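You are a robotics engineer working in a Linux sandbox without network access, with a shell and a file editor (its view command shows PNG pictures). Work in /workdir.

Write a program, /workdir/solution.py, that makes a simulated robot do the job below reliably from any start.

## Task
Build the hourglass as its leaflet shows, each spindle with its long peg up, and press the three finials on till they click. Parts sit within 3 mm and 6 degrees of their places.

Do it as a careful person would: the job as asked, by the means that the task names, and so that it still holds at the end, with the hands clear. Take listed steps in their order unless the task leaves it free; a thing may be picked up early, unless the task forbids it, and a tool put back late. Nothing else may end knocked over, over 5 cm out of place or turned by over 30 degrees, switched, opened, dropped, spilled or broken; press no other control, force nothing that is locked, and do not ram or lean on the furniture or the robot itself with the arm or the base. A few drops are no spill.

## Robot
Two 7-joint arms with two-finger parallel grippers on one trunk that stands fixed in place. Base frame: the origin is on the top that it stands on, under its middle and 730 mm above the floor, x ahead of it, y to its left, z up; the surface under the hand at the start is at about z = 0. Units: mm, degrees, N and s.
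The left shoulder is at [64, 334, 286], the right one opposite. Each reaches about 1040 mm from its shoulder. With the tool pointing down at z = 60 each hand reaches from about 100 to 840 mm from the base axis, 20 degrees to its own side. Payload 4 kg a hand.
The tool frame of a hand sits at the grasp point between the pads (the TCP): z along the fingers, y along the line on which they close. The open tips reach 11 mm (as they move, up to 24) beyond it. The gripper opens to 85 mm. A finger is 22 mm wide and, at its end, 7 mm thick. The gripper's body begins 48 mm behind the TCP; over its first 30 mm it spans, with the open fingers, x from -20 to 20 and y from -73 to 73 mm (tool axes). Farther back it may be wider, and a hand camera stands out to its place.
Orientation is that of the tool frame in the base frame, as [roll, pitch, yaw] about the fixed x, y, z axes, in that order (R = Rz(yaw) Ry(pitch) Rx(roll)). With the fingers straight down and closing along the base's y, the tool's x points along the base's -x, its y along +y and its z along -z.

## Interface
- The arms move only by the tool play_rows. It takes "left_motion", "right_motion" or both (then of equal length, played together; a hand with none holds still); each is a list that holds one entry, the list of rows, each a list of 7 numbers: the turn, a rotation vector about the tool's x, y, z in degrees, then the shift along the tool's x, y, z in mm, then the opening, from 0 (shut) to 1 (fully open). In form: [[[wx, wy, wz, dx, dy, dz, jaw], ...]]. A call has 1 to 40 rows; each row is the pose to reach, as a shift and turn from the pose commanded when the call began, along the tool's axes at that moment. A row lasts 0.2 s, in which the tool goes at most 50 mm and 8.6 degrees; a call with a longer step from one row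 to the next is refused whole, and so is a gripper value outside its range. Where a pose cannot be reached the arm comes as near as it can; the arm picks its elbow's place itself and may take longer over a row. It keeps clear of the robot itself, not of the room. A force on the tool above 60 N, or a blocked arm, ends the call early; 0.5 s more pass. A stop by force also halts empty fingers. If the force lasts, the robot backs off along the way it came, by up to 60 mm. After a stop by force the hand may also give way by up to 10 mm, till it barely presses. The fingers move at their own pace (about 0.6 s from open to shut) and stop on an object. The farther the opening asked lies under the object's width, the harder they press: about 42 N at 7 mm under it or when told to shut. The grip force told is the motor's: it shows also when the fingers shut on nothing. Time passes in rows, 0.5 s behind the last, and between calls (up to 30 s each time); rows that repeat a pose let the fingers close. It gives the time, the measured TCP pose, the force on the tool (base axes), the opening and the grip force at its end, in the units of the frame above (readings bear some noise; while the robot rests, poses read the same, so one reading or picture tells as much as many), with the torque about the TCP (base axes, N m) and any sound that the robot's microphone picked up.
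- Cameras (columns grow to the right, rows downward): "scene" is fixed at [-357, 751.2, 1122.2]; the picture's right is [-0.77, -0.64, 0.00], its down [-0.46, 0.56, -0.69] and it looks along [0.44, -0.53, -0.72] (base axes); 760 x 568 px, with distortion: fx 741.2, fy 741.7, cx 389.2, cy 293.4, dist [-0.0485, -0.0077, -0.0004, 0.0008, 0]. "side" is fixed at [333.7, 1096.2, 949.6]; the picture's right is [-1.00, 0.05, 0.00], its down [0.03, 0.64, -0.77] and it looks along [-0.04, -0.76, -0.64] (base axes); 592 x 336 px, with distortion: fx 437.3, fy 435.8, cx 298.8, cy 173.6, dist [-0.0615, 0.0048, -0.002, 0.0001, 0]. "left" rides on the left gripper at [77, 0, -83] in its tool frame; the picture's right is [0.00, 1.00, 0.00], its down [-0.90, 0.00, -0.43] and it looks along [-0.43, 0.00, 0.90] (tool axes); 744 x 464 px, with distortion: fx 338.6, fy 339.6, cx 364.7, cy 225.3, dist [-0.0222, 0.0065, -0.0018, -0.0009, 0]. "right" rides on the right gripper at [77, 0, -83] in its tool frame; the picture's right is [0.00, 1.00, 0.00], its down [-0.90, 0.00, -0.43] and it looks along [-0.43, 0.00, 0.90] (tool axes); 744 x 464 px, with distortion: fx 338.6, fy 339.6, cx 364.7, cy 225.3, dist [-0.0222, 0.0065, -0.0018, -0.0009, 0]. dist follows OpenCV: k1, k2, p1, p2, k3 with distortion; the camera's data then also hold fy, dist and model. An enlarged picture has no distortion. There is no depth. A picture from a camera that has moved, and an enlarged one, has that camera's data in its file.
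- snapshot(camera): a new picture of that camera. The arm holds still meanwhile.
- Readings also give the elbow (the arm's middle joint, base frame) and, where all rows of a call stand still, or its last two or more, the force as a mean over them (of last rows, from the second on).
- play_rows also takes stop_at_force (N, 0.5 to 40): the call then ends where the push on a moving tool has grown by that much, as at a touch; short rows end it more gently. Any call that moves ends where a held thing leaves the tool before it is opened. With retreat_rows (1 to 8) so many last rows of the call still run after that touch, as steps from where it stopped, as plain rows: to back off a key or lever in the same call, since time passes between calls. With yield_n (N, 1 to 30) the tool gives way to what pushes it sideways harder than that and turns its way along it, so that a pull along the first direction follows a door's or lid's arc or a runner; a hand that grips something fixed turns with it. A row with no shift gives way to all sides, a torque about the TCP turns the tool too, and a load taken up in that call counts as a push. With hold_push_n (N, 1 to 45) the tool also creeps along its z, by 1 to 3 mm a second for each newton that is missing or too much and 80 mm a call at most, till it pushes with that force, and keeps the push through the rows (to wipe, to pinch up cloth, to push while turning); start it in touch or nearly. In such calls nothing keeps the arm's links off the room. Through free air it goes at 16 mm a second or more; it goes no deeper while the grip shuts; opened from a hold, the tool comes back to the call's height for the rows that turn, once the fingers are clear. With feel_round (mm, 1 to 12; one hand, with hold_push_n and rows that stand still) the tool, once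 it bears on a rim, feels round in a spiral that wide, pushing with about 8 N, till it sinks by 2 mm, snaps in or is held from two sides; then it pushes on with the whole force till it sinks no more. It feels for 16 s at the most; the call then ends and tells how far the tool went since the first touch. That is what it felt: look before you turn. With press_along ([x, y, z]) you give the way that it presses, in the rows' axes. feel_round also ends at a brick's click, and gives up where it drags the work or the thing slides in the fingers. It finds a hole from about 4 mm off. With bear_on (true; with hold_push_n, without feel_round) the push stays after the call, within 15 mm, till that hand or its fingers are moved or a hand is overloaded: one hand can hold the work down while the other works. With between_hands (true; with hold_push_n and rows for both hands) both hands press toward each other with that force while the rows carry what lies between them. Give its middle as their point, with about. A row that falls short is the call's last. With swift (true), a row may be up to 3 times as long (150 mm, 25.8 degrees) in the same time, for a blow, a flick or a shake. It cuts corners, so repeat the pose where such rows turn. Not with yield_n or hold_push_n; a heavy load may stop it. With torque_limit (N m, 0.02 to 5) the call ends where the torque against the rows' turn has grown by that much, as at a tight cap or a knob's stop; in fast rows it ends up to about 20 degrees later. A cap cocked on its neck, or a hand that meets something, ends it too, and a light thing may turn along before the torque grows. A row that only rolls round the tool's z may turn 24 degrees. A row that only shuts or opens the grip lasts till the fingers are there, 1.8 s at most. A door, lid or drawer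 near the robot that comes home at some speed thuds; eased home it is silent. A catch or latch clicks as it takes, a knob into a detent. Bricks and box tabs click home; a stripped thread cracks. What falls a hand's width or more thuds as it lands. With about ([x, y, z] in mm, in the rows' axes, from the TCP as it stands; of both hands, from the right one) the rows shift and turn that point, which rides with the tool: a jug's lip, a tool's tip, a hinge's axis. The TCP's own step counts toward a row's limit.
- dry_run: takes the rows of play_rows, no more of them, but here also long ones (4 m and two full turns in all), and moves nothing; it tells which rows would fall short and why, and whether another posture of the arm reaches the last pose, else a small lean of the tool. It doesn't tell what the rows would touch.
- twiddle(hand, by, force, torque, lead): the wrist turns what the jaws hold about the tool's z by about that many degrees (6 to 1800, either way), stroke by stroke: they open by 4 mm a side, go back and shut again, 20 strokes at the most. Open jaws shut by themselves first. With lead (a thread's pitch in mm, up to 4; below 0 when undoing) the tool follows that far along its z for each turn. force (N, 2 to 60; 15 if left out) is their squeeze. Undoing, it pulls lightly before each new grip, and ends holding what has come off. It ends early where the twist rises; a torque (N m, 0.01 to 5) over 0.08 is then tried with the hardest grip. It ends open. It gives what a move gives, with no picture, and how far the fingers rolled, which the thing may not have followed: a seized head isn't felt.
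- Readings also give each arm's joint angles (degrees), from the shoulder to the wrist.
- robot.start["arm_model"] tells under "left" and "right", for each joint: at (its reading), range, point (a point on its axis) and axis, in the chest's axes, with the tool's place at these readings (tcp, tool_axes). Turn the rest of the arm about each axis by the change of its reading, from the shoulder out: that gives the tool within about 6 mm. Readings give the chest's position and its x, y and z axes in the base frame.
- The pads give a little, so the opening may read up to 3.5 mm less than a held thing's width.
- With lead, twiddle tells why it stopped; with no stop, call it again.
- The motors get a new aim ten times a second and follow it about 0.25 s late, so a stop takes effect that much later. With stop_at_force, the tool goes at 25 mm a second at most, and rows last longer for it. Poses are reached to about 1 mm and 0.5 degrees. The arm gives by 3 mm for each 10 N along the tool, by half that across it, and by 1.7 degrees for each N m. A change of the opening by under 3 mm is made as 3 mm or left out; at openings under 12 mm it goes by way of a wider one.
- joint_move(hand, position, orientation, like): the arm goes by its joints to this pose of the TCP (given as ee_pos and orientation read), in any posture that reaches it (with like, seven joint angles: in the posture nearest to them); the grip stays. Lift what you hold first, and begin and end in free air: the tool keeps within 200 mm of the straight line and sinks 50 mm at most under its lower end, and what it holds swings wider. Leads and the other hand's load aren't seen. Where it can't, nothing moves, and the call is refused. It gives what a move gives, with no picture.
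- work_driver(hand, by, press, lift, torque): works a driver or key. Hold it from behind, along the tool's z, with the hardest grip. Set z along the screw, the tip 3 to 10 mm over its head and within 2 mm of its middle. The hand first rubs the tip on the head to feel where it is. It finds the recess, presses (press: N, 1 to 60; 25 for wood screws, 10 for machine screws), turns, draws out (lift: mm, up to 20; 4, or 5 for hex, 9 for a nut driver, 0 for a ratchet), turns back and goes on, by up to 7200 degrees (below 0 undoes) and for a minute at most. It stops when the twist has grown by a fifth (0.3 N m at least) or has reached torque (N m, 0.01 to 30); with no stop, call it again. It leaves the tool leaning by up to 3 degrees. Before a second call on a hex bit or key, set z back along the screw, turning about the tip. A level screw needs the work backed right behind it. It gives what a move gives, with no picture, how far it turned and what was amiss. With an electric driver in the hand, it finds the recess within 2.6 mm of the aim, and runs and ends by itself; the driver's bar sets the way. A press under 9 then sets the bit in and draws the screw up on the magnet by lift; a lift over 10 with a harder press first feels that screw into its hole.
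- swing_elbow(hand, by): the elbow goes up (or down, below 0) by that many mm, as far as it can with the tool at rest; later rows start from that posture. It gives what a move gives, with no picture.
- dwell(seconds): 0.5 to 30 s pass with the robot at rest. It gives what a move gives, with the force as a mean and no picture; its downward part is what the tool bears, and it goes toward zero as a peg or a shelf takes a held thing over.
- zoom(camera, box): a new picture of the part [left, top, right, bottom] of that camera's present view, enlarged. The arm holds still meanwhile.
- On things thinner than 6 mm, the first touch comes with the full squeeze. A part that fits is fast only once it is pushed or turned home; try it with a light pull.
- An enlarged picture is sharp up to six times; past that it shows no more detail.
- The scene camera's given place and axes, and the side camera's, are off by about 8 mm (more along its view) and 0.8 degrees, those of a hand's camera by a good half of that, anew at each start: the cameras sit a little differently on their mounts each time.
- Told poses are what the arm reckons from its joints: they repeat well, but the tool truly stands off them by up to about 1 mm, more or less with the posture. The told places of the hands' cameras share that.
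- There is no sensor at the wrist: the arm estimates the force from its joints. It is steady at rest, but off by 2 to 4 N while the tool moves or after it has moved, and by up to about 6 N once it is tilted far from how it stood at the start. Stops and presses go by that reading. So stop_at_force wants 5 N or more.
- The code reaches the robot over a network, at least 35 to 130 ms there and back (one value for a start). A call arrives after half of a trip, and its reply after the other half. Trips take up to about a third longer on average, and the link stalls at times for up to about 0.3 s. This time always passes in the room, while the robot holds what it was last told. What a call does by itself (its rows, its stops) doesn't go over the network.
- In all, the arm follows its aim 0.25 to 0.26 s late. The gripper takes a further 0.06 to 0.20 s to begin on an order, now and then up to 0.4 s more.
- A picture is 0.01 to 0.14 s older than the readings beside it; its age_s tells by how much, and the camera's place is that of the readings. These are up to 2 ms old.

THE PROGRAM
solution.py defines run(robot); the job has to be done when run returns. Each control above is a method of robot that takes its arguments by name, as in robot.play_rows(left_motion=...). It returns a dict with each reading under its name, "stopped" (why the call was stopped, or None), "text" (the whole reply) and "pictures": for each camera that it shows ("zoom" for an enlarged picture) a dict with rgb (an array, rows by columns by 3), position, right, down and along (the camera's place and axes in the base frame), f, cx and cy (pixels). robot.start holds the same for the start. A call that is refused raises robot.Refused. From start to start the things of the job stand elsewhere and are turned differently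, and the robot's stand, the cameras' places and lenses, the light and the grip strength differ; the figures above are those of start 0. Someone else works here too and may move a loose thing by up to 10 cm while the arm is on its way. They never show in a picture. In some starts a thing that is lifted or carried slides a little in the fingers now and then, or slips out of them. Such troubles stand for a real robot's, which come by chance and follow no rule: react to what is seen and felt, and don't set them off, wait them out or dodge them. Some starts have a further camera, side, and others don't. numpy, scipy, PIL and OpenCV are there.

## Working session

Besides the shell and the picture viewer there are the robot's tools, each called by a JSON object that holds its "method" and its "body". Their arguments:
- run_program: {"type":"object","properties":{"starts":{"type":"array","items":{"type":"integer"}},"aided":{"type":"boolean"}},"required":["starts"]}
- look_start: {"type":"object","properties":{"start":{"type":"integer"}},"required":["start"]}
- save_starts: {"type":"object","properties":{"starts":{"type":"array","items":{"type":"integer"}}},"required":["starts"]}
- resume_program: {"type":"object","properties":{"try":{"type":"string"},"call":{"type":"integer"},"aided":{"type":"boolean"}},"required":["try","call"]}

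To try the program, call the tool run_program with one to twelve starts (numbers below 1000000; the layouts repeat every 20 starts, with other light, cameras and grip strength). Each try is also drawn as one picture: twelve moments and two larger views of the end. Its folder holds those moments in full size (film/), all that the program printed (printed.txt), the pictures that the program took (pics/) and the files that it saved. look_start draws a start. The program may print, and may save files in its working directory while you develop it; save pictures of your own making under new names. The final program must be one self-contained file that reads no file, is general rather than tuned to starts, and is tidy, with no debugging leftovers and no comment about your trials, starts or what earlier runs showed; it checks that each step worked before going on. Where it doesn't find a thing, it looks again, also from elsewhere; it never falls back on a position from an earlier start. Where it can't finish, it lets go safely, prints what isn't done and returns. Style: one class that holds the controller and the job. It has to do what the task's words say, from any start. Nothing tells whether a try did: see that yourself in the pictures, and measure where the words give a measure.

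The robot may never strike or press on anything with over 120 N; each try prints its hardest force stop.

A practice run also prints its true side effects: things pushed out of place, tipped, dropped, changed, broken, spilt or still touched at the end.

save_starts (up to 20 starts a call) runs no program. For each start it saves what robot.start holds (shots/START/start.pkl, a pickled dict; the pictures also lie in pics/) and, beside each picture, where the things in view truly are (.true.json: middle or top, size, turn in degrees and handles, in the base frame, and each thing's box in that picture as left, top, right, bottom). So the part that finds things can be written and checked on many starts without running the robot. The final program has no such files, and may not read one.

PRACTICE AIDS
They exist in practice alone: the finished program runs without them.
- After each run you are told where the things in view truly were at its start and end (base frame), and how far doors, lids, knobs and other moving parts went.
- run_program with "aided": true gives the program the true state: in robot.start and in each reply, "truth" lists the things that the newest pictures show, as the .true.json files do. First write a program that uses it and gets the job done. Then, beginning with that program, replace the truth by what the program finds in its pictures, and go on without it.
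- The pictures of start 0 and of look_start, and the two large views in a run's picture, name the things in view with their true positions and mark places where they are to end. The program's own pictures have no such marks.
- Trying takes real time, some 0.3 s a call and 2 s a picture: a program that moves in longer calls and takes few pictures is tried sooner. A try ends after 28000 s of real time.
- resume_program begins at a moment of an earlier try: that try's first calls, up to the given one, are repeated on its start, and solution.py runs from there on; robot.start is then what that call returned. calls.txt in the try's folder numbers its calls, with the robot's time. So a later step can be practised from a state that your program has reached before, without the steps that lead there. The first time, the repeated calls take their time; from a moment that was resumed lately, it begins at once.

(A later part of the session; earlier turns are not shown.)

{"method": "run_program", "body": {"starts": [61,62,63,64,65,66,67,68,69,70,71,72]}}

```text
start 61: the program ran to its end; ended at 768 s after 394 calls; force stops 0; side effects: none; picture: runs/021_start61/film.png
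truly, at the start (base frame, mm): hourglass foot middle [306.0, -104.0, 11.0], turned -72.0 degrees; cork seat middle [422.0, -34.0, 7.0], turned -101.0 degrees; sand glass middle [204.0, -306.0, 72.0], turned 153.0 degrees; knobbed hourglass top middle [364.0, -341.0, 16.0], turned 75.0 degrees; turned spindle middle [519.0, 166.0, 21.0], turned -113.0 degrees; turned spindle middle [500.0, 120.0, 21.0], turned -113.0 degrees; turned spindle middle [480.0, 74.0, 21.0], turned -113.0 degrees; acorn finial middle [481.0, -53.0, 13.0], turned -60.0 degrees; acorn finial middle [199.0, 375.0, 13.0], turned -94.0 degrees; acorn finial middle [446.0, 362.0, 13.0], turned -51.0 degrees; spindle cradle middle [493.0, 122.0, 9.0], turned -113.0 degrees; hourglass leaflet middle [623.0, -284.0, 133.0], turned -90.0 degrees
truly, at the end (base frame, mm): hourglass foot middle [306.0, -104.0, 11.0], turned -72.0 degrees; cork seat middle [306.0, -104.0, 24.0], turned -88.0 degrees; sand glass middle [306.0, -104.0, 94.0], turned 82.0 degrees; knobbed hourglass top middle [306.0, -104.0, 178.0], turned 48.0 degrees; turned spindle middle [272.0, -74.0, 100.0], turned -57.0 degrees; turned spindle middle [296.0, -148.0, 100.0], turned 77.0 degrees; turned spindle middle [349.0, -90.0, 100.0], turned 18.0 degrees; acorn finial middle [296.0, -148.0, 191.0], turned 3.0 degrees; acorn finial middle [349.0, -90.0, 191.0], turned -54.0 degrees; acorn finial middle [272.0, -74.0, 191.0], turned -136.0 degrees; hourglass leaflet middle [623.0, -284.0, 133.0], turned -90.0 degrees; centring plug middle [280.0, 675.0, 13.0], turned -90.0 degrees; turned bowl middle [435.0, 670.0, 28.0], turned -90.0 degrees
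The hourglass is built.

start 62: the program ran to its end; ended at 956 s after 451 calls; force stops 0; side effects: none; picture: runs/021_start62/film.png
truly, at the start (base frame, mm): hourglass foot middle [465.0, 116.0, 11.0], turned 78.0 degrees; cork seat middle [291.0, 25.0, 7.0], turned -13.0 degrees; sand glass middle [262.0, -147.0, 72.0], turned 74.0 degrees; knobbed hourglass top middle [431.0, -211.0, 16.0], turned 104.0 degrees; turned spindle middle [369.0, 387.0, 21.0], turned -116.0 degrees; turned spindle middle [348.0, 342.0, 21.0], turned -116.0 degrees; turned spindle middle [326.0, 297.0, 21.0], turned -116.0 degrees; acorn finial middle [207.0, 174.0, 13.0], turned 89.0 degrees; acorn finial middle [288.0, 193.0, 13.0], turned -153.0 degrees; acorn finial middle [168.0, -12.0, 13.0], turned 103.0 degrees; turned bowl middle [435.0, 720.0, 28.0], turned -90.0 degrees; chuck leaflet middle [634.0, 790.0, 133.0], turned -90.0 degrees; spindle cradle middle [341.0, 346.0, 9.0], turned -116.0 degrees; hourglass leaflet middle [634.0, -210.0, 133.0], turned -90.0 degrees; centring plug middle [280.0, 725.0, 13.0], turned -90.0 degrees
truly, at the end (base frame, mm): hourglass foot middle [465.0, 116.0, 11.0], turned 78.0 degrees; cork seat middle [465.0, 116.0, 24.0], turned 11.0 degrees; sand glass middle [465.0, 116.0, 94.0], turned 100.0 degrees; knobbed hourglass top middle [465.0, 116.0, 178.0], turned -162.0 degrees; turned spindle middle [421.0, 125.0, 100.0], turned -27.0 degrees; turned spindle middle [495.0, 150.0, 100.0], turned 49.0 degrees; turned spindle middle [479.0, 73.0, 100.0], turned -73.0 degrees; acorn finial middle [421.0, 125.0, 191.0], turned 119.0 degrees; acorn finial middle [479.0, 73.0, 191.0], turned -48.0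 degrees; acorn finial middle [495.0, 150.0, 191.0], turned 136.0 degrees; spindle cradle middle [341.0, 346.0, 9.0], turned -116.0 degrees; hourglass leaflet middle [634.0, -210.0, 133.0], turned -90.0 degrees
Setback: the finial has slipped out of the right hand.
The hourglass is built.

start 63: the program ran to its end; ended at 881 s after 416 calls; force stops 0; side effects: none; picture: runs/021_start63/film.png
truly, at the start (base frame, mm): hourglass foot middle [205.0, -24.0, 11.0], turned 137.0 degrees; cork seat middle [197.0, -178.0, 7.0], turned 154.0 degrees; sand glass middle [279.0, -215.0, 72.0], turned 57.0 degrees; knobbed hourglass top middle [207.0, -350.0, 16.0], turned -99.0 degrees; turned spindle middle [380.0, 317.0, 21.0], turned -93.0 degrees; turned spindle middle [377.0, 267.0, 21.0], turned -93.0 degrees; turned spindle middle [375.0, 217.0, 21.0], turned -93.0 degrees; acorn finial middle [437.0, 7.0, 13.0], turned 75.0 degrees; acorn finial middle [36.0, 217.0, 13.0], turned -124.0 degrees; acorn finial middle [251.0, 123.0, 13.0], turned 38.0 degrees; spindle cradle middle [370.0, 268.0, 9.0], turned -93.0 degrees; hourglass leaflet middle [521.0, -269.0, 133.0], turned -90.0 degrees; turned bowl middle [335.0, 670.0, 28.0], turned -90.0 degrees; chuck leaflet middle [534.0, 740.0, 133.0], turned -90.0 degrees
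truly, at the end (base frame, mm): hourglass foot middle [205.0, -24.0, 11.0], turned 137.0 degrees; cork seat middle [205.0, -25.0, 24.0], turned 160.0 degrees; sand glass middle [205.0, -24.0, 94.0], turned -30.0 degrees; knobbed hourglass top middle [205.0, -24.0, 178.0], turned -103.0 degrees; turned spindle middle [192.0, 19.0, 100.0], turned 109.0 degrees; turned spindle middle [175.0, -57.0, 100.0], turned -130.0 degrees; turned spindle middle [249.0, -34.0, 100.0], turned -24.0 degrees; acorn finial middle [192.0, 19.0, 191.0], turned 32.0 degrees; acorn finial middle [175.0, -56.0, 191.0], turned -132.0 degrees; acorn finial middle [249.0, -34.0, 191.0], turned 2.0 degrees; hourglass leaflet middle [521.0, -269.0, 133.0], turned -90.0 degrees; spindle cradle middle [370.0, 268.0, 9.0], turned -93.0 degrees; turned bowl middle [335.0, 670.0, 28.0], turned -90.0 degrees
Setback: the top does not come to rest in its place.
The hourglass is built.

start 64: the program ran to its end; ended at 854 s after 405 calls; force stops 0; side effects: none; picture: runs/021_start64/film.png
truly, at the start (base frame, mm): hourglass foot middle [488.0, 38.0, 11.0], turned 2.0 degrees; cork seat middle [253.0, -188.0, 7.0], turned 84.0 degrees; sand glass middle [307.0, -340.0, 72.0], turned -38.0 degrees; knobbed hourglass top middle [434.0, -114.0, 16.0], turned 175.0 degrees; turned spindle middle [410.0, 245.0, 21.0], turned -95.0 degrees; turned spindle middle [405.0, 195.0, 21.0], turned -95.0 degrees; turned spindle middle [401.0, 146.0, 21.0], turned -95.0 degrees; acorn finial middle [280.0, 14.0, 13.0], turned -150.0 degrees; acorn finial middle [238.0, 267.0, 13.0], turned 99.0 degrees; acorn finial middle [436.0, 364.0, 13.0], turned 111.0 degrees; spindle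 cradle middle [398.0, 196.0, 9.0], turned -95.0 degrees; hourglass leaflet middle [634.0, -310.0, 133.0], turned -90.0 degrees; turned bowl middle [435.0, 620.0, 28.0], turned -90.0 degrees; centring plug middle [280.0, 625.0, 13.0], turned -90.0 degrees
truly, at the end (base frame, mm): hourglass foot middle [488.0, 38.0, 11.0], turned 2.0 degrees; cork seat middle [488.0, 38.0, 24.0], turned 114.0 degrees; sand glass middle [489.0, 38.0, 94.0], turned -25.0 degrees; knobbed hourglass top middle [488.0, 38.0, 178.0], turned -118.0 degrees; turned spindle middle [528.0, 17.0, 100.0], turned 153.0 degrees; turned spindle middle [450.0, 15.0, 100.0], turned 33.0 degrees; turned spindle middle [487.0, 83.0, 100.0], turned -102.0 degrees; acorn finial middle [487.0, 83.0, 191.0], turned -62.0 degrees; acorn finial middle [528.0, 17.0, 191.0], turned -16.0 degrees; acorn finial middle [450.0, 15.0, 191.0], turned -101.0 degrees; hourglass leaflet middle [634.0, -310.0, 133.0], turned -90.0 degrees; turned bowl middle [435.0, 620.0, 28.0], turned -90.0 degrees
Setback: the spindle does not come to rest in its place.
The hourglass is built.

start 65: the program ran to its end; ended at 884 s after 420 calls; force stops 0; side effects: none; picture: runs/021_start65/film.png
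truly, at the start (base frame, mm): hourglass foot middle [387.0, -165.0, 11.0], turned 80.0 degrees; cork seat middle [215.0, 245.0, 7.0], turned 141.0 degrees; sand glass middle [398.0, 205.0, 72.0], turned -160.0 degrees; knobbed hourglass top middle [213.0, 61.0, 16.0], turned -45.0 degrees; turned spindle middle [280.0, 520.0, 21.0], turned -70.0 degrees; turned spindle middle [297.0, 474.0, 21.0], turned -70.0 degrees; turned spindle middle [314.0, 427.0, 21.0], turned -70.0 degrees; acorn finial middle [150.0, 390.0, 13.0], turned 72.0 degrees; acorn finial middle [546.0, 261.0, 13.0], turned 43.0 degrees; acorn finial middle [303.0, 276.0, 13.0], turned -47.0 degrees; hourglass leaflet middle [633.0, -5.0, 133.0], turned -90.0 degrees; spindle cradle middle [290.0, 471.0, 9.0], turned -70.0 degrees; turned bowl middle [435.0, 870.0, 28.0], turned -90.0 degrees; chuck leaflet middle [634.0, 940.0, 133.0], turned -90.0 degrees; centring plug middle [280.0, 875.0, 13.0], turned -90.0 degrees
truly, at the end (base frame, mm): hourglass foot middle [387.0, -164.0, 11.0], turned 80.0 degrees; cork seat middle [387.0, -164.0, 24.0], turned 70.0 degrees; sand glass middle [387.0, -164.0, 94.0], turned -99.0 degrees; knobbed hourglass top middle [387.0, -164.0, 178.0], turned 80.0 degrees; turned spindle middle [416.0, -130.0, 100.0], turned -144.0 degrees; turned spindle middle [343.0, -157.0, 100.0], turned -9.0 degrees; turned spindle middle [403.0, -207.0, 100.0], turned 111.0 degrees; acorn finial middle [403.0, -207.0, 191.0], turned 22.0 degrees; acorn finial middle [343.0, -157.0, 191.0], turned 79.0 degrees; acorn finial middle [416.0, -130.0, 191.0], turned 26.0 degrees; spindle cradle middle [290.0, 471.0, 9.0], turned -70.0 degrees
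truly, parts that move: window sash turns from 0 (shut) to 80 (open) degrees: 0 at the start, 0 to 0 on the way, 0 at the end
Setback: the top has slipped out of the right hand.
The hourglass is built.

start 66: the program ran to its end; ended at 747 s after 392 calls; force stops 0; side effects: none; picture: runs/021_start66/film.png
truly, at the start (base frame, mm): hourglass foot middle [266.0, 196.0, 11.0], turned 27.0 degrees; cork seat middle [304.0, -381.0, 7.0], turned 133.0 degrees; sand glass middle [350.0, -48.0, 72.0], turned 164.0 degrees; knobbed hourglass top middle [205.0, -180.0, 16.0], turned -94.0 degrees; turned spindle middle [318.0, 438.0, 21.0], turned -81.0 degrees; turned spindle middle [326.0, 388.0, 21.0], turned -81.0 degrees; turned spindle middle [334.0, 339.0, 21.0], turned -81.0 degrees; acorn finial middle [539.0, 129.0, 13.0], turned 157.0 degrees; acorn finial middle [432.0, 117.0, 13.0], turned 107.0 degrees; acorn finial middle [123.0, 272.0, 13.0], turned -169.0 degrees; spindle cradle middle [318.0, 387.0, 9.0], turned -81.0 degrees; turned bowl middle [435.0, 770.0, 28.0], turned -90.0 degrees; hourglass leaflet middle [590.0, -221.0, 133.0], turned -85.0 degrees
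truly, at the end (base frame, mm): hourglass foot middle [266.0, 196.0, 11.0], turned 27.0 degrees; cork seat middle [266.0, 196.0, 24.0], turned -172.0 degrees; sand glass middle [266.0, 197.0, 94.0], turned -125.0 degrees; knobbed hourglass top middle [266.0, 196.0, 178.0], turned -93.0 degrees; turned spindle middle [311.0, 193.0, 100.0], turned -2.0 degrees; turned spindle middle [245.0, 236.0, 100.0], turned 116.0 degrees; turned spindle middle [241.0, 158.0, 100.0], turned -108.0 degrees; acorn finial middle [311.0, 193.0, 191.0], turned -107.0 degrees; acorn finial middle [241.0, 159.0, 191.0], turned 114.0 degrees; acorn finial middle [245.0, 236.0, 191.0], turned -138.0 degrees; hourglass leaflet middle [590.0, -221.0, 133.0], turned -85.0 degrees; spindle cradle middle [318.0, 387.0, 9.0], turned -81.0 degrees
Setback: neither hand can get at the finial.
Setback: neither hand can get at the finial.
The hourglass is built.

start 67: the program ran to its end; ended at 819 s after 395 calls; force stops 0; side effects: none; picture: runs/021_start67/film.png
truly, at the start (base frame, mm): hourglass foot middle [308.0, -227.0, 11.0], turned 179.0 degrees; cork seat middle [521.0, -116.0, 7.0], turned 120.0 degrees; sand glass middle [186.0, -349.0, 72.0], turned -43.0 degrees; knobbed hourglass top middle [401.0, -61.0, 16.0], turned -102.0 degrees; turned spindle middle [490.0, 156.0, 21.0], turned -82.0 degrees; turned spindle middle [497.0, 106.0, 21.0], turned -82.0 degrees; turned spindle middle [503.0, 57.0, 21.0], turned -82.0 degrees; acorn finial middle [190.0, -122.0, 13.0], turned 139.0 degrees; acorn finial middle [268.0, 281.0, 13.0], turned 174.0 degrees; acorn finial middle [131.0, -130.0, 13.0], turned 91.0 degrees; hourglass leaflet middle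 [564.0, -466.0, 133.0], turned -89.0 degrees; spindle cradle middle [489.0, 105.0, 9.0], turned -82.0 degrees
truly, at the end (base frame, mm): hourglass foot middle [308.0, -227.0, 11.0], turned 179.0 degrees; cork seat middle [308.0, -227.0, 24.0], turned 89.0 degrees; sand glass middle [308.0, -227.0, 94.0], turned -118.0 degrees; knobbed hourglass top middle [308.0, -227.0, 178.0], turned 179.0 degrees; turned spindle middle [270.0, -204.0, 100.0], turned -46.0 degrees; turned spindle middle [307.0, -272.0, 100.0], turned -91.0 degrees; turned spindle middle [348.0, -205.0, 100.0], turned -151.0 degrees; acorn finial middle [348.0, -205.0, 191.0], turned -107.0 degrees; acorn finial middle [270.0, -204.0, 191.0], turned -112.0 degrees; acorn finial middle [307.0, -272.0, 191.0], turned 17.0 degrees; hourglass leaflet middle [564.0, -466.0, 133.0], turned -89.0 degrees; turned bowl middle [435.0, 570.0, 28.0], turned -90.0 degrees; chuck leaflet middle [634.0, 640.0, 133.0], turned -90.0 degrees; centring plug middle [280.0, 575.0, 13.0], turned -90.0 degrees
The hourglass is built.

start 68: the program ran to its end; ended at 722 s after 356 calls; force stops 0; side effects: none; picture: runs/021_start68/film.png
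truly, at the start (base frame, mm): hourglass foot middle [260.0, -236.0, 11.0], turned 67.0 degrees; cork seat middle [487.0, -458.0, 7.0], turned 135.0 degrees; sand glass middle [399.0, -136.0, 72.0], turned 99.0 degrees; knobbed hourglass top middle [333.0, -409.0, 16.0], turned 127.0 degrees; turned spindle middle [303.0, 222.0, 21.0], turned -72.0 degrees; turned spindle middle [318.0, 174.0, 21.0], turned -72.0 degrees; turned spindle middle [333.0, 126.0, 21.0], turned -72.0 degrees; acorn finial middle [284.0, -13.0, 13.0], turned -178.0 degrees; acorn finial middle [116.0, -117.0, 13.0], turned 88.0 degrees; acorn finial middle [60.0, 89.0, 13.0], turned -65.0 degrees; hourglass leaflet middle [637.0, -81.0, 133.0], turned -38.0 degrees; spindle cradle middle [310.0, 172.0, 9.0], turned -72.0 degrees
truly, at the end (base frame, mm): hourglass foot middle [260.0, -236.0, 11.0], turned 67.0 degrees; cork seat middle [260.0, -237.0, 24.0], turned -86.0 degrees; sand glass middle [260.0, -236.0, 94.0], turned -174.0 degrees; knobbed hourglass top middle [260.0, -236.0, 178.0], turned 67.0 degrees; turned spindle middle [265.0, -281.0, 100.0], turned 97.0 degrees; turned spindle middle [219.0, -219.0, 100.0], turned -22.0 degrees; turned spindle middle [296.0, -210.0, 100.0], turned -127.0 degrees; acorn finial middle [296.0, -210.0, 191.0], turned -158.0 degrees; acorn finial middle [219.0, -219.0, 191.0], turned 43.0 degrees; acorn finial middle [265.0, -281.0, 191.0], turned 132.0 degrees; spindle cradle middle [310.0, 172.0, 9.0], turned -72.0 degrees
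The hourglass is built.

start 69: the program ran to its end; ended at 1646 s after 618 calls; force stops 0; side effects: none; picture: runs/021_start69/film.png
truly, at the start (base frame, mm): hourglass foot middle [241.0, -299.0, 11.0], turned -95.0 degrees; cork seat middle [147.0, -456.0, 7.0], turned -61.0 degrees; sand glass middle [114.0, -805.0, 72.0], turned 55.0 degrees; knobbed hourglass top middle [78.0, -594.0, 16.0], turned 105.0 degrees; turned spindle middle [330.0, -73.0, 21.0], turned -92.0 degrees; turned spindle middle [328.0, -123.0, 21.0], turned -92.0 degrees; turned spindle middle [326.0, -173.0, 21.0], turned -92.0 degrees; acorn finial middle [412.0, -312.0, 13.0], turned 5.0 degrees; acorn finial middle [10.0, -124.0, 13.0], turned -152.0 degrees; acorn finial middle [278.0, 22.0, 13.0], turned 45.0 degrees; hourglass leaflet middle [411.0, -684.0, 133.0], turned -104.0 degrees; spindle cradle middle [321.0, -122.0, 9.0], turned -92.0 degrees; turned bowl middle [335.0, 270.0, 28.0], turned -90.0 degrees
truly, at the end (base frame, mm): hourglass foot middle [240.0, -305.0, 11.0], turned -104.0 degrees; cork seat middle [239.0, -305.0, 24.0], turned -156.0 degrees; sand glass middle [114.0, -805.0, 72.0], turned 55.0 degrees; knobbed hourglass top middle [78.0, -594.0, 16.0], turned 105.0 degrees; turned spindle middle [330.0, -73.0, 21.0], turned -92.0 degrees; turned spindle middle [328.0, -123.0, 21.0], turned -92.0 degrees; turned spindle middle [326.0, -173.0, 21.0], turned -92.0 degrees; acorn finial middle [412.0, -312.0, 13.0], turned 5.0 degrees; acorn finial middle [10.0, -124.0, 13.0], turned -152.0 degrees; acorn finial middle [278.0, 22.0, 13.0], turned 45.0 degrees; chuck leaflet middle [534.0, 340.0, 133.0], turned -90.0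 degrees; hourglass leaflet middle [411.0, -684.0, 133.0], turned -104.0 degrees; turned bowl middle [335.0, 270.0, 28.0], turned -90.0 degrees
Setback: the right hand has missed the seat.
Setback: the seat is not where it was.
Setback: things have shifted since the move was planned.
Setback: things have shifted since the move was planned.
Setback: things have shifted since the move was planned.
Setback: things have shifted since the move was planned.
Setback: things have shifted since the move was planned.
Setback: things have shifted since the move was planned.
Setback: things have shifted since the move was planned.
Setback: things have shifted since the move was planned.
Setback: the seat is not seen in its place.
Setback: neither hand can get at the seat.
Setback: neither hand can get at the seat.
Setback: neither hand can get at the seat.
Setback: neither hand can get at the seat.
Setback: neither hand can get at the seat.
Setback: neither hand can get at the seat.
Setback: neither hand can get at the seat.
Setback: neither hand can get at the seat.
Not done: seat, glass, spindle, spindle, spindle, top, finial, finial, finial.

start 70: the program ran to its end; ended at 862 s after 402 calls; force stops 0; side effects: none; picture: runs/021_start70/film.png
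truly, at the start (base frame, mm): hourglass foot middle [243.0, -263.0, 11.0], turned -167.0 degrees; cork seat middle [161.0, -172.0, 7.0], turned -51.0 degrees; sand glass middle [282.0, -107.0, 72.0], turned -175.0 degrees; knobbed hourglass top middle [451.0, -299.0, 16.0], turned 32.0 degrees; turned spindle middle [223.0, 201.0, 21.0], turned -62.0 degrees; turned spindle middle [246.0, 156.0, 21.0], turned -62.0 degrees; turned spindle middle [269.0, 112.0, 21.0], turned -62.0 degrees; acorn finial middle [164.0, -27.0, 13.0], turned 103.0 degrees; acorn finial middle [127.0, -81.0, 13.0], turned 75.0 degrees; acorn finial middle [23.0, 231.0, 13.0], turned 50.0 degrees; hourglass leaflet middle [648.0, -69.0, 133.0], turned -49.0 degrees; spindle cradle middle [239.0, 153.0, 9.0], turned -62.0 degrees
truly, at the end (base frame, mm): hourglass foot middle [243.0, -263.0, 11.0], turned -167.0 degrees; cork seat middle [244.0, -264.0, 24.0], turned -44.0 degrees; sand glass middle [244.0, -263.0, 94.0], turned 145.0 degrees; knobbed hourglass top middle [244.0, -263.0, 178.0], turned 73.0 degrees; turned spindle middle [276.0, -232.0, 100.0], turned -136.0 degrees; turned spindle middle [254.0, -307.0, 100.0], turned -99.0 degrees; turned spindle middle [200.0, -250.0, 100.0], turned 147.0 degrees; acorn finial middle [200.0, -250.0, 191.0], turned 14.0 degrees; acorn finial middle [254.0, -307.0, 191.0], turned 103.0 degrees; acorn finial middle [276.0, -232.0, 191.0], turned -149.0 degrees; spindle cradle middle [239.0, 153.0, 9.0], turned -62.0 degrees
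The hourglass is built.

start 71: the program ran to its end; ended at 1040 s after 459 calls; force stops 0; side effects: none; picture: runs/021_start71/film.png
truly, at the start (base frame, mm): hourglass foot middle [612.0, 44.0, 11.0], turned 143.0 degrees; cork seat middle [219.0, -76.0, 7.0], turned 61.0 degrees; sand glass middle [300.0, -325.0, 72.0], turned -11.0 degrees; knobbed hourglass top middle [377.0, -140.0, 16.0], turned -8.0 degrees; turned spindle middle [447.0, 309.0, 21.0], turned -88.0 degrees; turned spindle middle [448.0, 259.0, 21.0], turned -88.0 degrees; turned spindle middle [449.0, 209.0, 21.0], turned -88.0 degrees; acorn finial middle [328.0, -39.0, 13.0], turned 51.0 degrees; acorn finial middle [313.0, 352.0, 13.0], turned -94.0 degrees; acorn finial middle [193.0, 187.0, 13.0], turned -20.0 degrees; spindle cradle middle [440.0, 259.0, 9.0], turned -88.0 degrees; hourglass leaflet middle [602.0, -326.0, 133.0], turned -95.0 degrees
truly, at the end (base frame, mm): hourglass foot middle [613.0, 43.0, 11.0], turned 142.0 degrees; cork seat middle [613.0, 44.0, 24.0], turned -58.0 degrees; sand glass middle [614.0, 44.0, 94.0], turned 123.0 degrees; knobbed hourglass top middle [613.0, 43.0, 178.0], turned -98.0 degrees; turned spindle middle [585.0, 8.0, 100.0], turned 52.0 degrees; turned spindle middle [596.0, 85.0, 100.0], turned 112.0 degrees; turned spindle middle [658.0, 37.0, 100.0], turned -8.0 degrees; acorn finial middle [596.0, 85.0, 191.0], turned -7.0 degrees; acorn finial middle [585.0, 8.0, 191.0], turned 82.0 degrees; acorn finial middle [658.0, 37.0, 192.0], turned 141.0 degrees; hourglass leaflet middle [602.0, -326.0, 133.0], turned -95.0 degrees; spindle cradle middle [440.0, 259.0, 9.0], turned -88.0 degrees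; turned bowl middle [435.0, 670.0, 28.0], turned -90.0 degrees
Setback: the foot had to be looked for.
Setback: neither hand can get at the finial.
Setback: neither hand can get at the finial.
Setback: neither hand can get at the finial.
Not done: finial.

start 72: the program ran to its end; ended at 1070 s after 504 calls; force stops 0; side effects: none; picture: runs/021_start72/film.png
truly, at the start (base frame, mm): hourglass foot middle [228.0, -325.0, 11.0], turned 150.0 degrees; cork seat middle [383.0, -101.0, 7.0], turned 18.0 degrees; sand glass middle [438.0, -464.0, 72.0], turned 100.0 degrees; knobbed hourglass top middle [481.0, -267.0, 16.0], turned -88.0 degrees; turned spindle middle [204.0, 30.0, 21.0], turned -55.0 degrees; turned spindle middle [232.0, -11.0, 21.0], turned -55.0 degrees; turned spindle middle [261.0, -52.0, 21.0], turned -55.0 degrees; acorn finial middle [395.0, 124.0, 13.0], turned -82.0 degrees; acorn finial middle [70.0, 119.0, 13.0], turned 66.0 degrees; acorn finial middle [284.0, -161.0, 13.0], turned -121.0 degrees; spindle cradle middle [226.0, -15.0, 9.0], turned -55.0 degrees; hourglass leaflet middle [622.0, -61.0, 133.0], turned -45.0 degrees
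truly, at the end (base frame, mm): hourglass foot middle [229.0, -325.0, 11.0], turned 150.0 degrees; cork seat middle [229.0, -325.0, 24.0], turned -174.0 degrees; sand glass middle [229.0, -325.0, 94.0], turned 125.0 degrees; knobbed hourglass top middle [229.0, -325.0, 178.0], turned -90.0 degrees; turned spindle middle [206.0, -364.0, 100.0], turned 45.0 degrees; turned spindle middle [274.0, -325.0, 100.0], turned -165.0 degrees; turned spindle middle [206.0, -286.0, 100.0], turned -45.0 degrees; acorn finial middle [206.0, -364.0, 191.0], turned 140.0 degrees; acorn finial middle [273.0, -325.0, 191.0], turned 88.0 degrees; acorn finial middle [206.0, -286.0, 191.0], turned -44.0 degrees
Setback: the left hand has missed the seat.
Setback: there is no resting place for the left arm.
Setback: things have shifted since the move was planned.
Setback: things have shifted since the move was planned.
Setback: the finial is not where it was.
The hourglass is built.
```

```bash
cd /workdir; ls runs/021_start69; ls runs/021_start69/pics | grep png | tr '\n' ' '; echo; sed -n 135,215p runs/021_start69/calls.txt | tr '\n' ';'; cat runs/021_start69/pics/$(ls runs/021_start69/pics | grep json | sed -n 70p)
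```

```text
calls.txt
film
film.png
pics
printed.txt
solution.py
000_left.png 000_right.png 000_scene.png 000_side.png 008_left.png 010_left.png 012_left.png 017_right.png 019_right.png 022_right.png 026_left.png 028_left.png 030_left.png 034_left.png 036_left.png 038_left.png 042_left.png 044_left.png 046_left.png 050_left.png 052_left.png 054_left.png 058_right.png 060_right.png 062_right.png 066_right.png 068_right.png 070_right.png 074_right.png 076_right.png 078_right.png 082_right.png 084_right.png 086_right.png 091_left.png 093_left.png 096_left.png 100_right.png 102_right.png 104_right.png 109_left.png 110_zoom.png 114_left.png 115_zoom.png 119_left.png 120_zoom.png 123_left.png 124_zoom.png 130_right.png 131_zoom.png 134_right.png 135_zoom.png 139_right.png 140_zoom.png 143_right.png 144_zoom.png 148_right.png 161_right.png 163_right.png 166_right.png 169_right.png 173_right.png 177_right.png 188_zoom.png 199_right.png 207_left.png 209_left.png 211_left.png 214_left.png 218_left.png 224_right.png 229_right.png 236_right.png 247_right.png 255_right.png 260_left.png 266_right.png 274_zoom.png 285_right.png 292_right.png 302_right.png 313_zoom.png 314_zoom.png 323_zoom.png 329_right.png 331_right.png 333_right.png 336_right.png 340_right.png 343_right.png 345_right.png 347_right.png 351_left.png 354_left.png 357_left.png 360_left.png 363_left.png 367_left.png 370_right.png 372_right.png 374_right.png 377_left.png 380_left.png 384_right.png 386_right.png 388_right.png 391_right.png 393_right.png 395_right.png 399_right.png 401_right.png 403_right.png 407_left.png 410_left.png 413_left.png 416_left.png 419_left.png 422_left.png 426_left.png 429_left.png 432_left.png 434_left.png 436_left.png 440_right.png 443_right.png 446_right.png 449_right.png 452_left.png 455_right.png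 461_left.png 463_left.png 465_left.png 471_right.png 473_right.png 475_right.png 479_right.png 481_right.png 483_right.png 486_right.png 488_right.png 490_right.png 494_right.png 498_right.png 501_right.png 506_right.png 509_right.png 511_right.png 513_right.png 516_right.png 518_right.png 520_right.png 523_right.png 526_right.png 530_right.png 533_right.png 537_right.png 539_right.png 541_right.png 544_right.png 546_right.png 548_right.png 552_right.png 555_right.png 558_right.png 562_right.png 566_right.png 568_right.png 570_right.png 575_right.png 577_right.png 579_right.png 582_left.png 584_left.png 586_left.png 590_left.png 593_left.png 596_left.png 598_left.png 600_left.png 603_left.png 605_left.png 607_left.png 611_left.png 613_left.png 615_left.png 618_left.png 620_left.png 622_left.png 625_right.png 628_right.png 631_left.png 633_left.png 635_left.png 640_right.png 643_right.png 647_right.png 650_right.png 653_right.png 657_right.png 660_right.png 663_right.png 666_right.png 668_right.png 670_right.png 
135 277.5 s joint_move;136 282.6 s joint_move;137 288.3 s joint_move;138 289.6 s play_rows;139 289.7 s snapshot;140 291.0 s play_rows;141 291.1 s snapshot;142 292.4 s play_rows;143 292.5 s snapshot;144 301.0 s joint_move;145 301.8 s play_rows;146 301.9 s snapshot;147 310.8 s joint_move;148 311.6 s play_rows;149 311.7 s snapshot;150 331.9 s joint_move;151 333.1 s play_rows;152 333.3 s snapshot;153 334.4 s play_rows;154 337.0 s play_rows;155 337.9 s play_rows;156 340.3 s play_rows;157 342.1 s play_rows;158 343.5 s play_rows;159 348.5 s joint_move;160 350.8 s joint_move;161 353.6 s joint_move;162 353.7 s zoom;163 355.8 s play_rows;164 356.7 s play_rows;165 359.1 s play_rows;166 360.5 s play_rows;167 362.3 s play_rows;168 369.8 s joint_move;169 371.3 s joint_move;170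 372.6 s joint_move;171 374.0 s play_rows;172 374.1 s snapshot;173 376.9 s joint_move;174 380.1 s joint_move;175 382.5 s joint_move;176 384.9 s joint_move;177 390.4 s joint_move;178 391.2 s play_rows;179 391.4 s snapshot;180 392.6 s play_rows;181 392.8 s snapshot;182 394.0 s play_rows;183 394.2 s snapshot;184 406.4 s joint_move;185 407.3 s play_rows;186 407.4 s snapshot;187 412.9 s joint_move;188 413.7 s play_rows;189 413.8 s snapshot;190 428.9 s joint_move;191 431.9 s joint_move;192 434.8 s joint_move;193 435.6 s play_rows;194 435.7 s snapshot;195 443.5 s joint_move;196 445.1 s joint_move;197 446.8 s joint_move;198 447.6 s play_rows;199 447.7 s snapshot;200 453.9 s joint_move;201 456.8 s joint_move;202 460.9 s joint_move;203 463.8 s joint_move;204 464.6 s play_rows;205 464.7 s snapshot;206 470.7 s joint_move;207 471.7 s joint_move;208 475.0 s joint_move;209 476.7 s joint_move;210 478.3 s joint_move;211 482.6 s joint_move;212 486.9 s joint_move;213 491.1 s joint_move;214 491.9 s play_rows;215 492.0 s snapshot;{"position": [224.6, -35.2, 199.1], "right": [-1.0, 0.0017, 0.0024], "down": [0.0029, 0.6187, 0.7856], "along": [-0.0001, 0.7857, -0.6187], "f": 338.6, "cx": 364.7, "cy": 225.3, "fy": 339.6, "dist": [-0.0222, 0.0065, -0.0018, -0.0009, 0], "model": "radial", "age_s": 0.053}
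```

View /workdir/runs/021_start69/film.png

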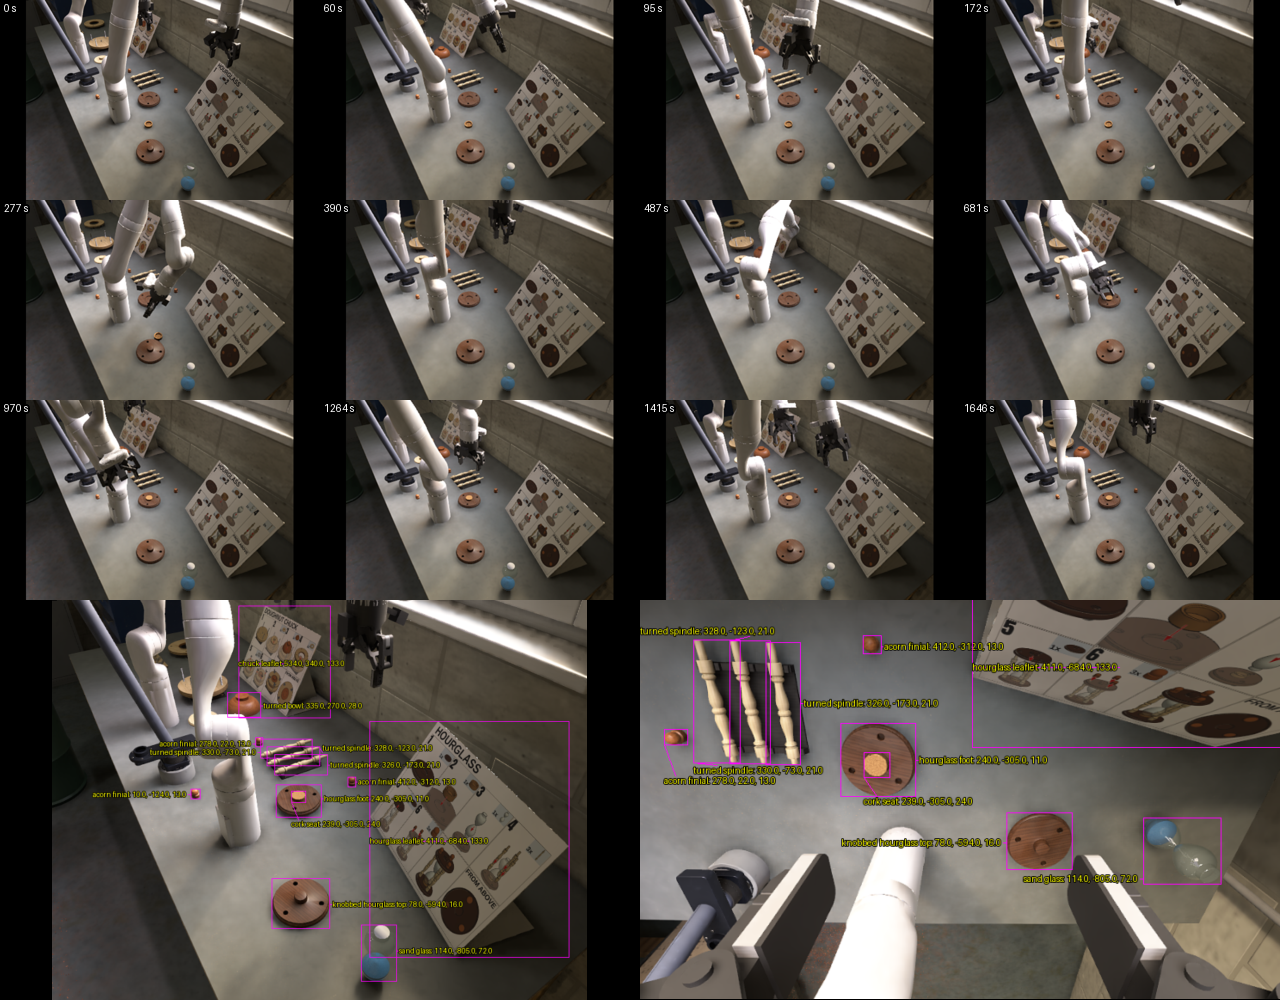

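```bash
cd /workdir && md5sum solution.py && wc -l src/*.py && ls runs | tail -15 && cat runs/021_start69/printed.txt
```

```text
c7e282c51c65b48b36f9fd1210d61b6a  solution.py
  309 src/10_head.py
  119 src/15_shapes.py
  175 src/20_vision.py
  111 src/22_fit.py
  328 src/30_motion.py
  362 src/40_look.py
  316 src/50_job.py
   10 src/90_run.py
 1730 total
018_start59
018_start60
020_start53
021_start61
021_start62
021_start63
021_start64
021_start65
021_start66
021_start67
021_start68
021_start69
021_start70
021_start71
021_start72
Setback: the right hand has missed the seat.
Setback: the seat is not where it was.
Setback: things have shifted since the move was planned.
Setback: things have shifted since the move was planned.
Setback: things have shifted since the move was planned.
Setback: things have shifted since the move was planned.
Setback: things have shifted since the move was planned.
Setback: things have shifted since the move was planned.
Setback: things have shifted since the move was planned.
Setback: things have shifted since the move was planned.
Setback: the seat is not seen in its place.
Setback: neither hand can get at the seat.
Setback: neither hand can get at the seat.
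Setback: neither hand can get at the seat.
Setback: neither hand can get at the seat.
Setback: neither hand can get at the seat.
Setback: neither hand can get at the seat.
Setback: neither hand can get at the seat.
Setback: neither hand can get at the seat.
Not done: seat, glass, spindle, spindle, spindle, top, finial, finial, finial.
```

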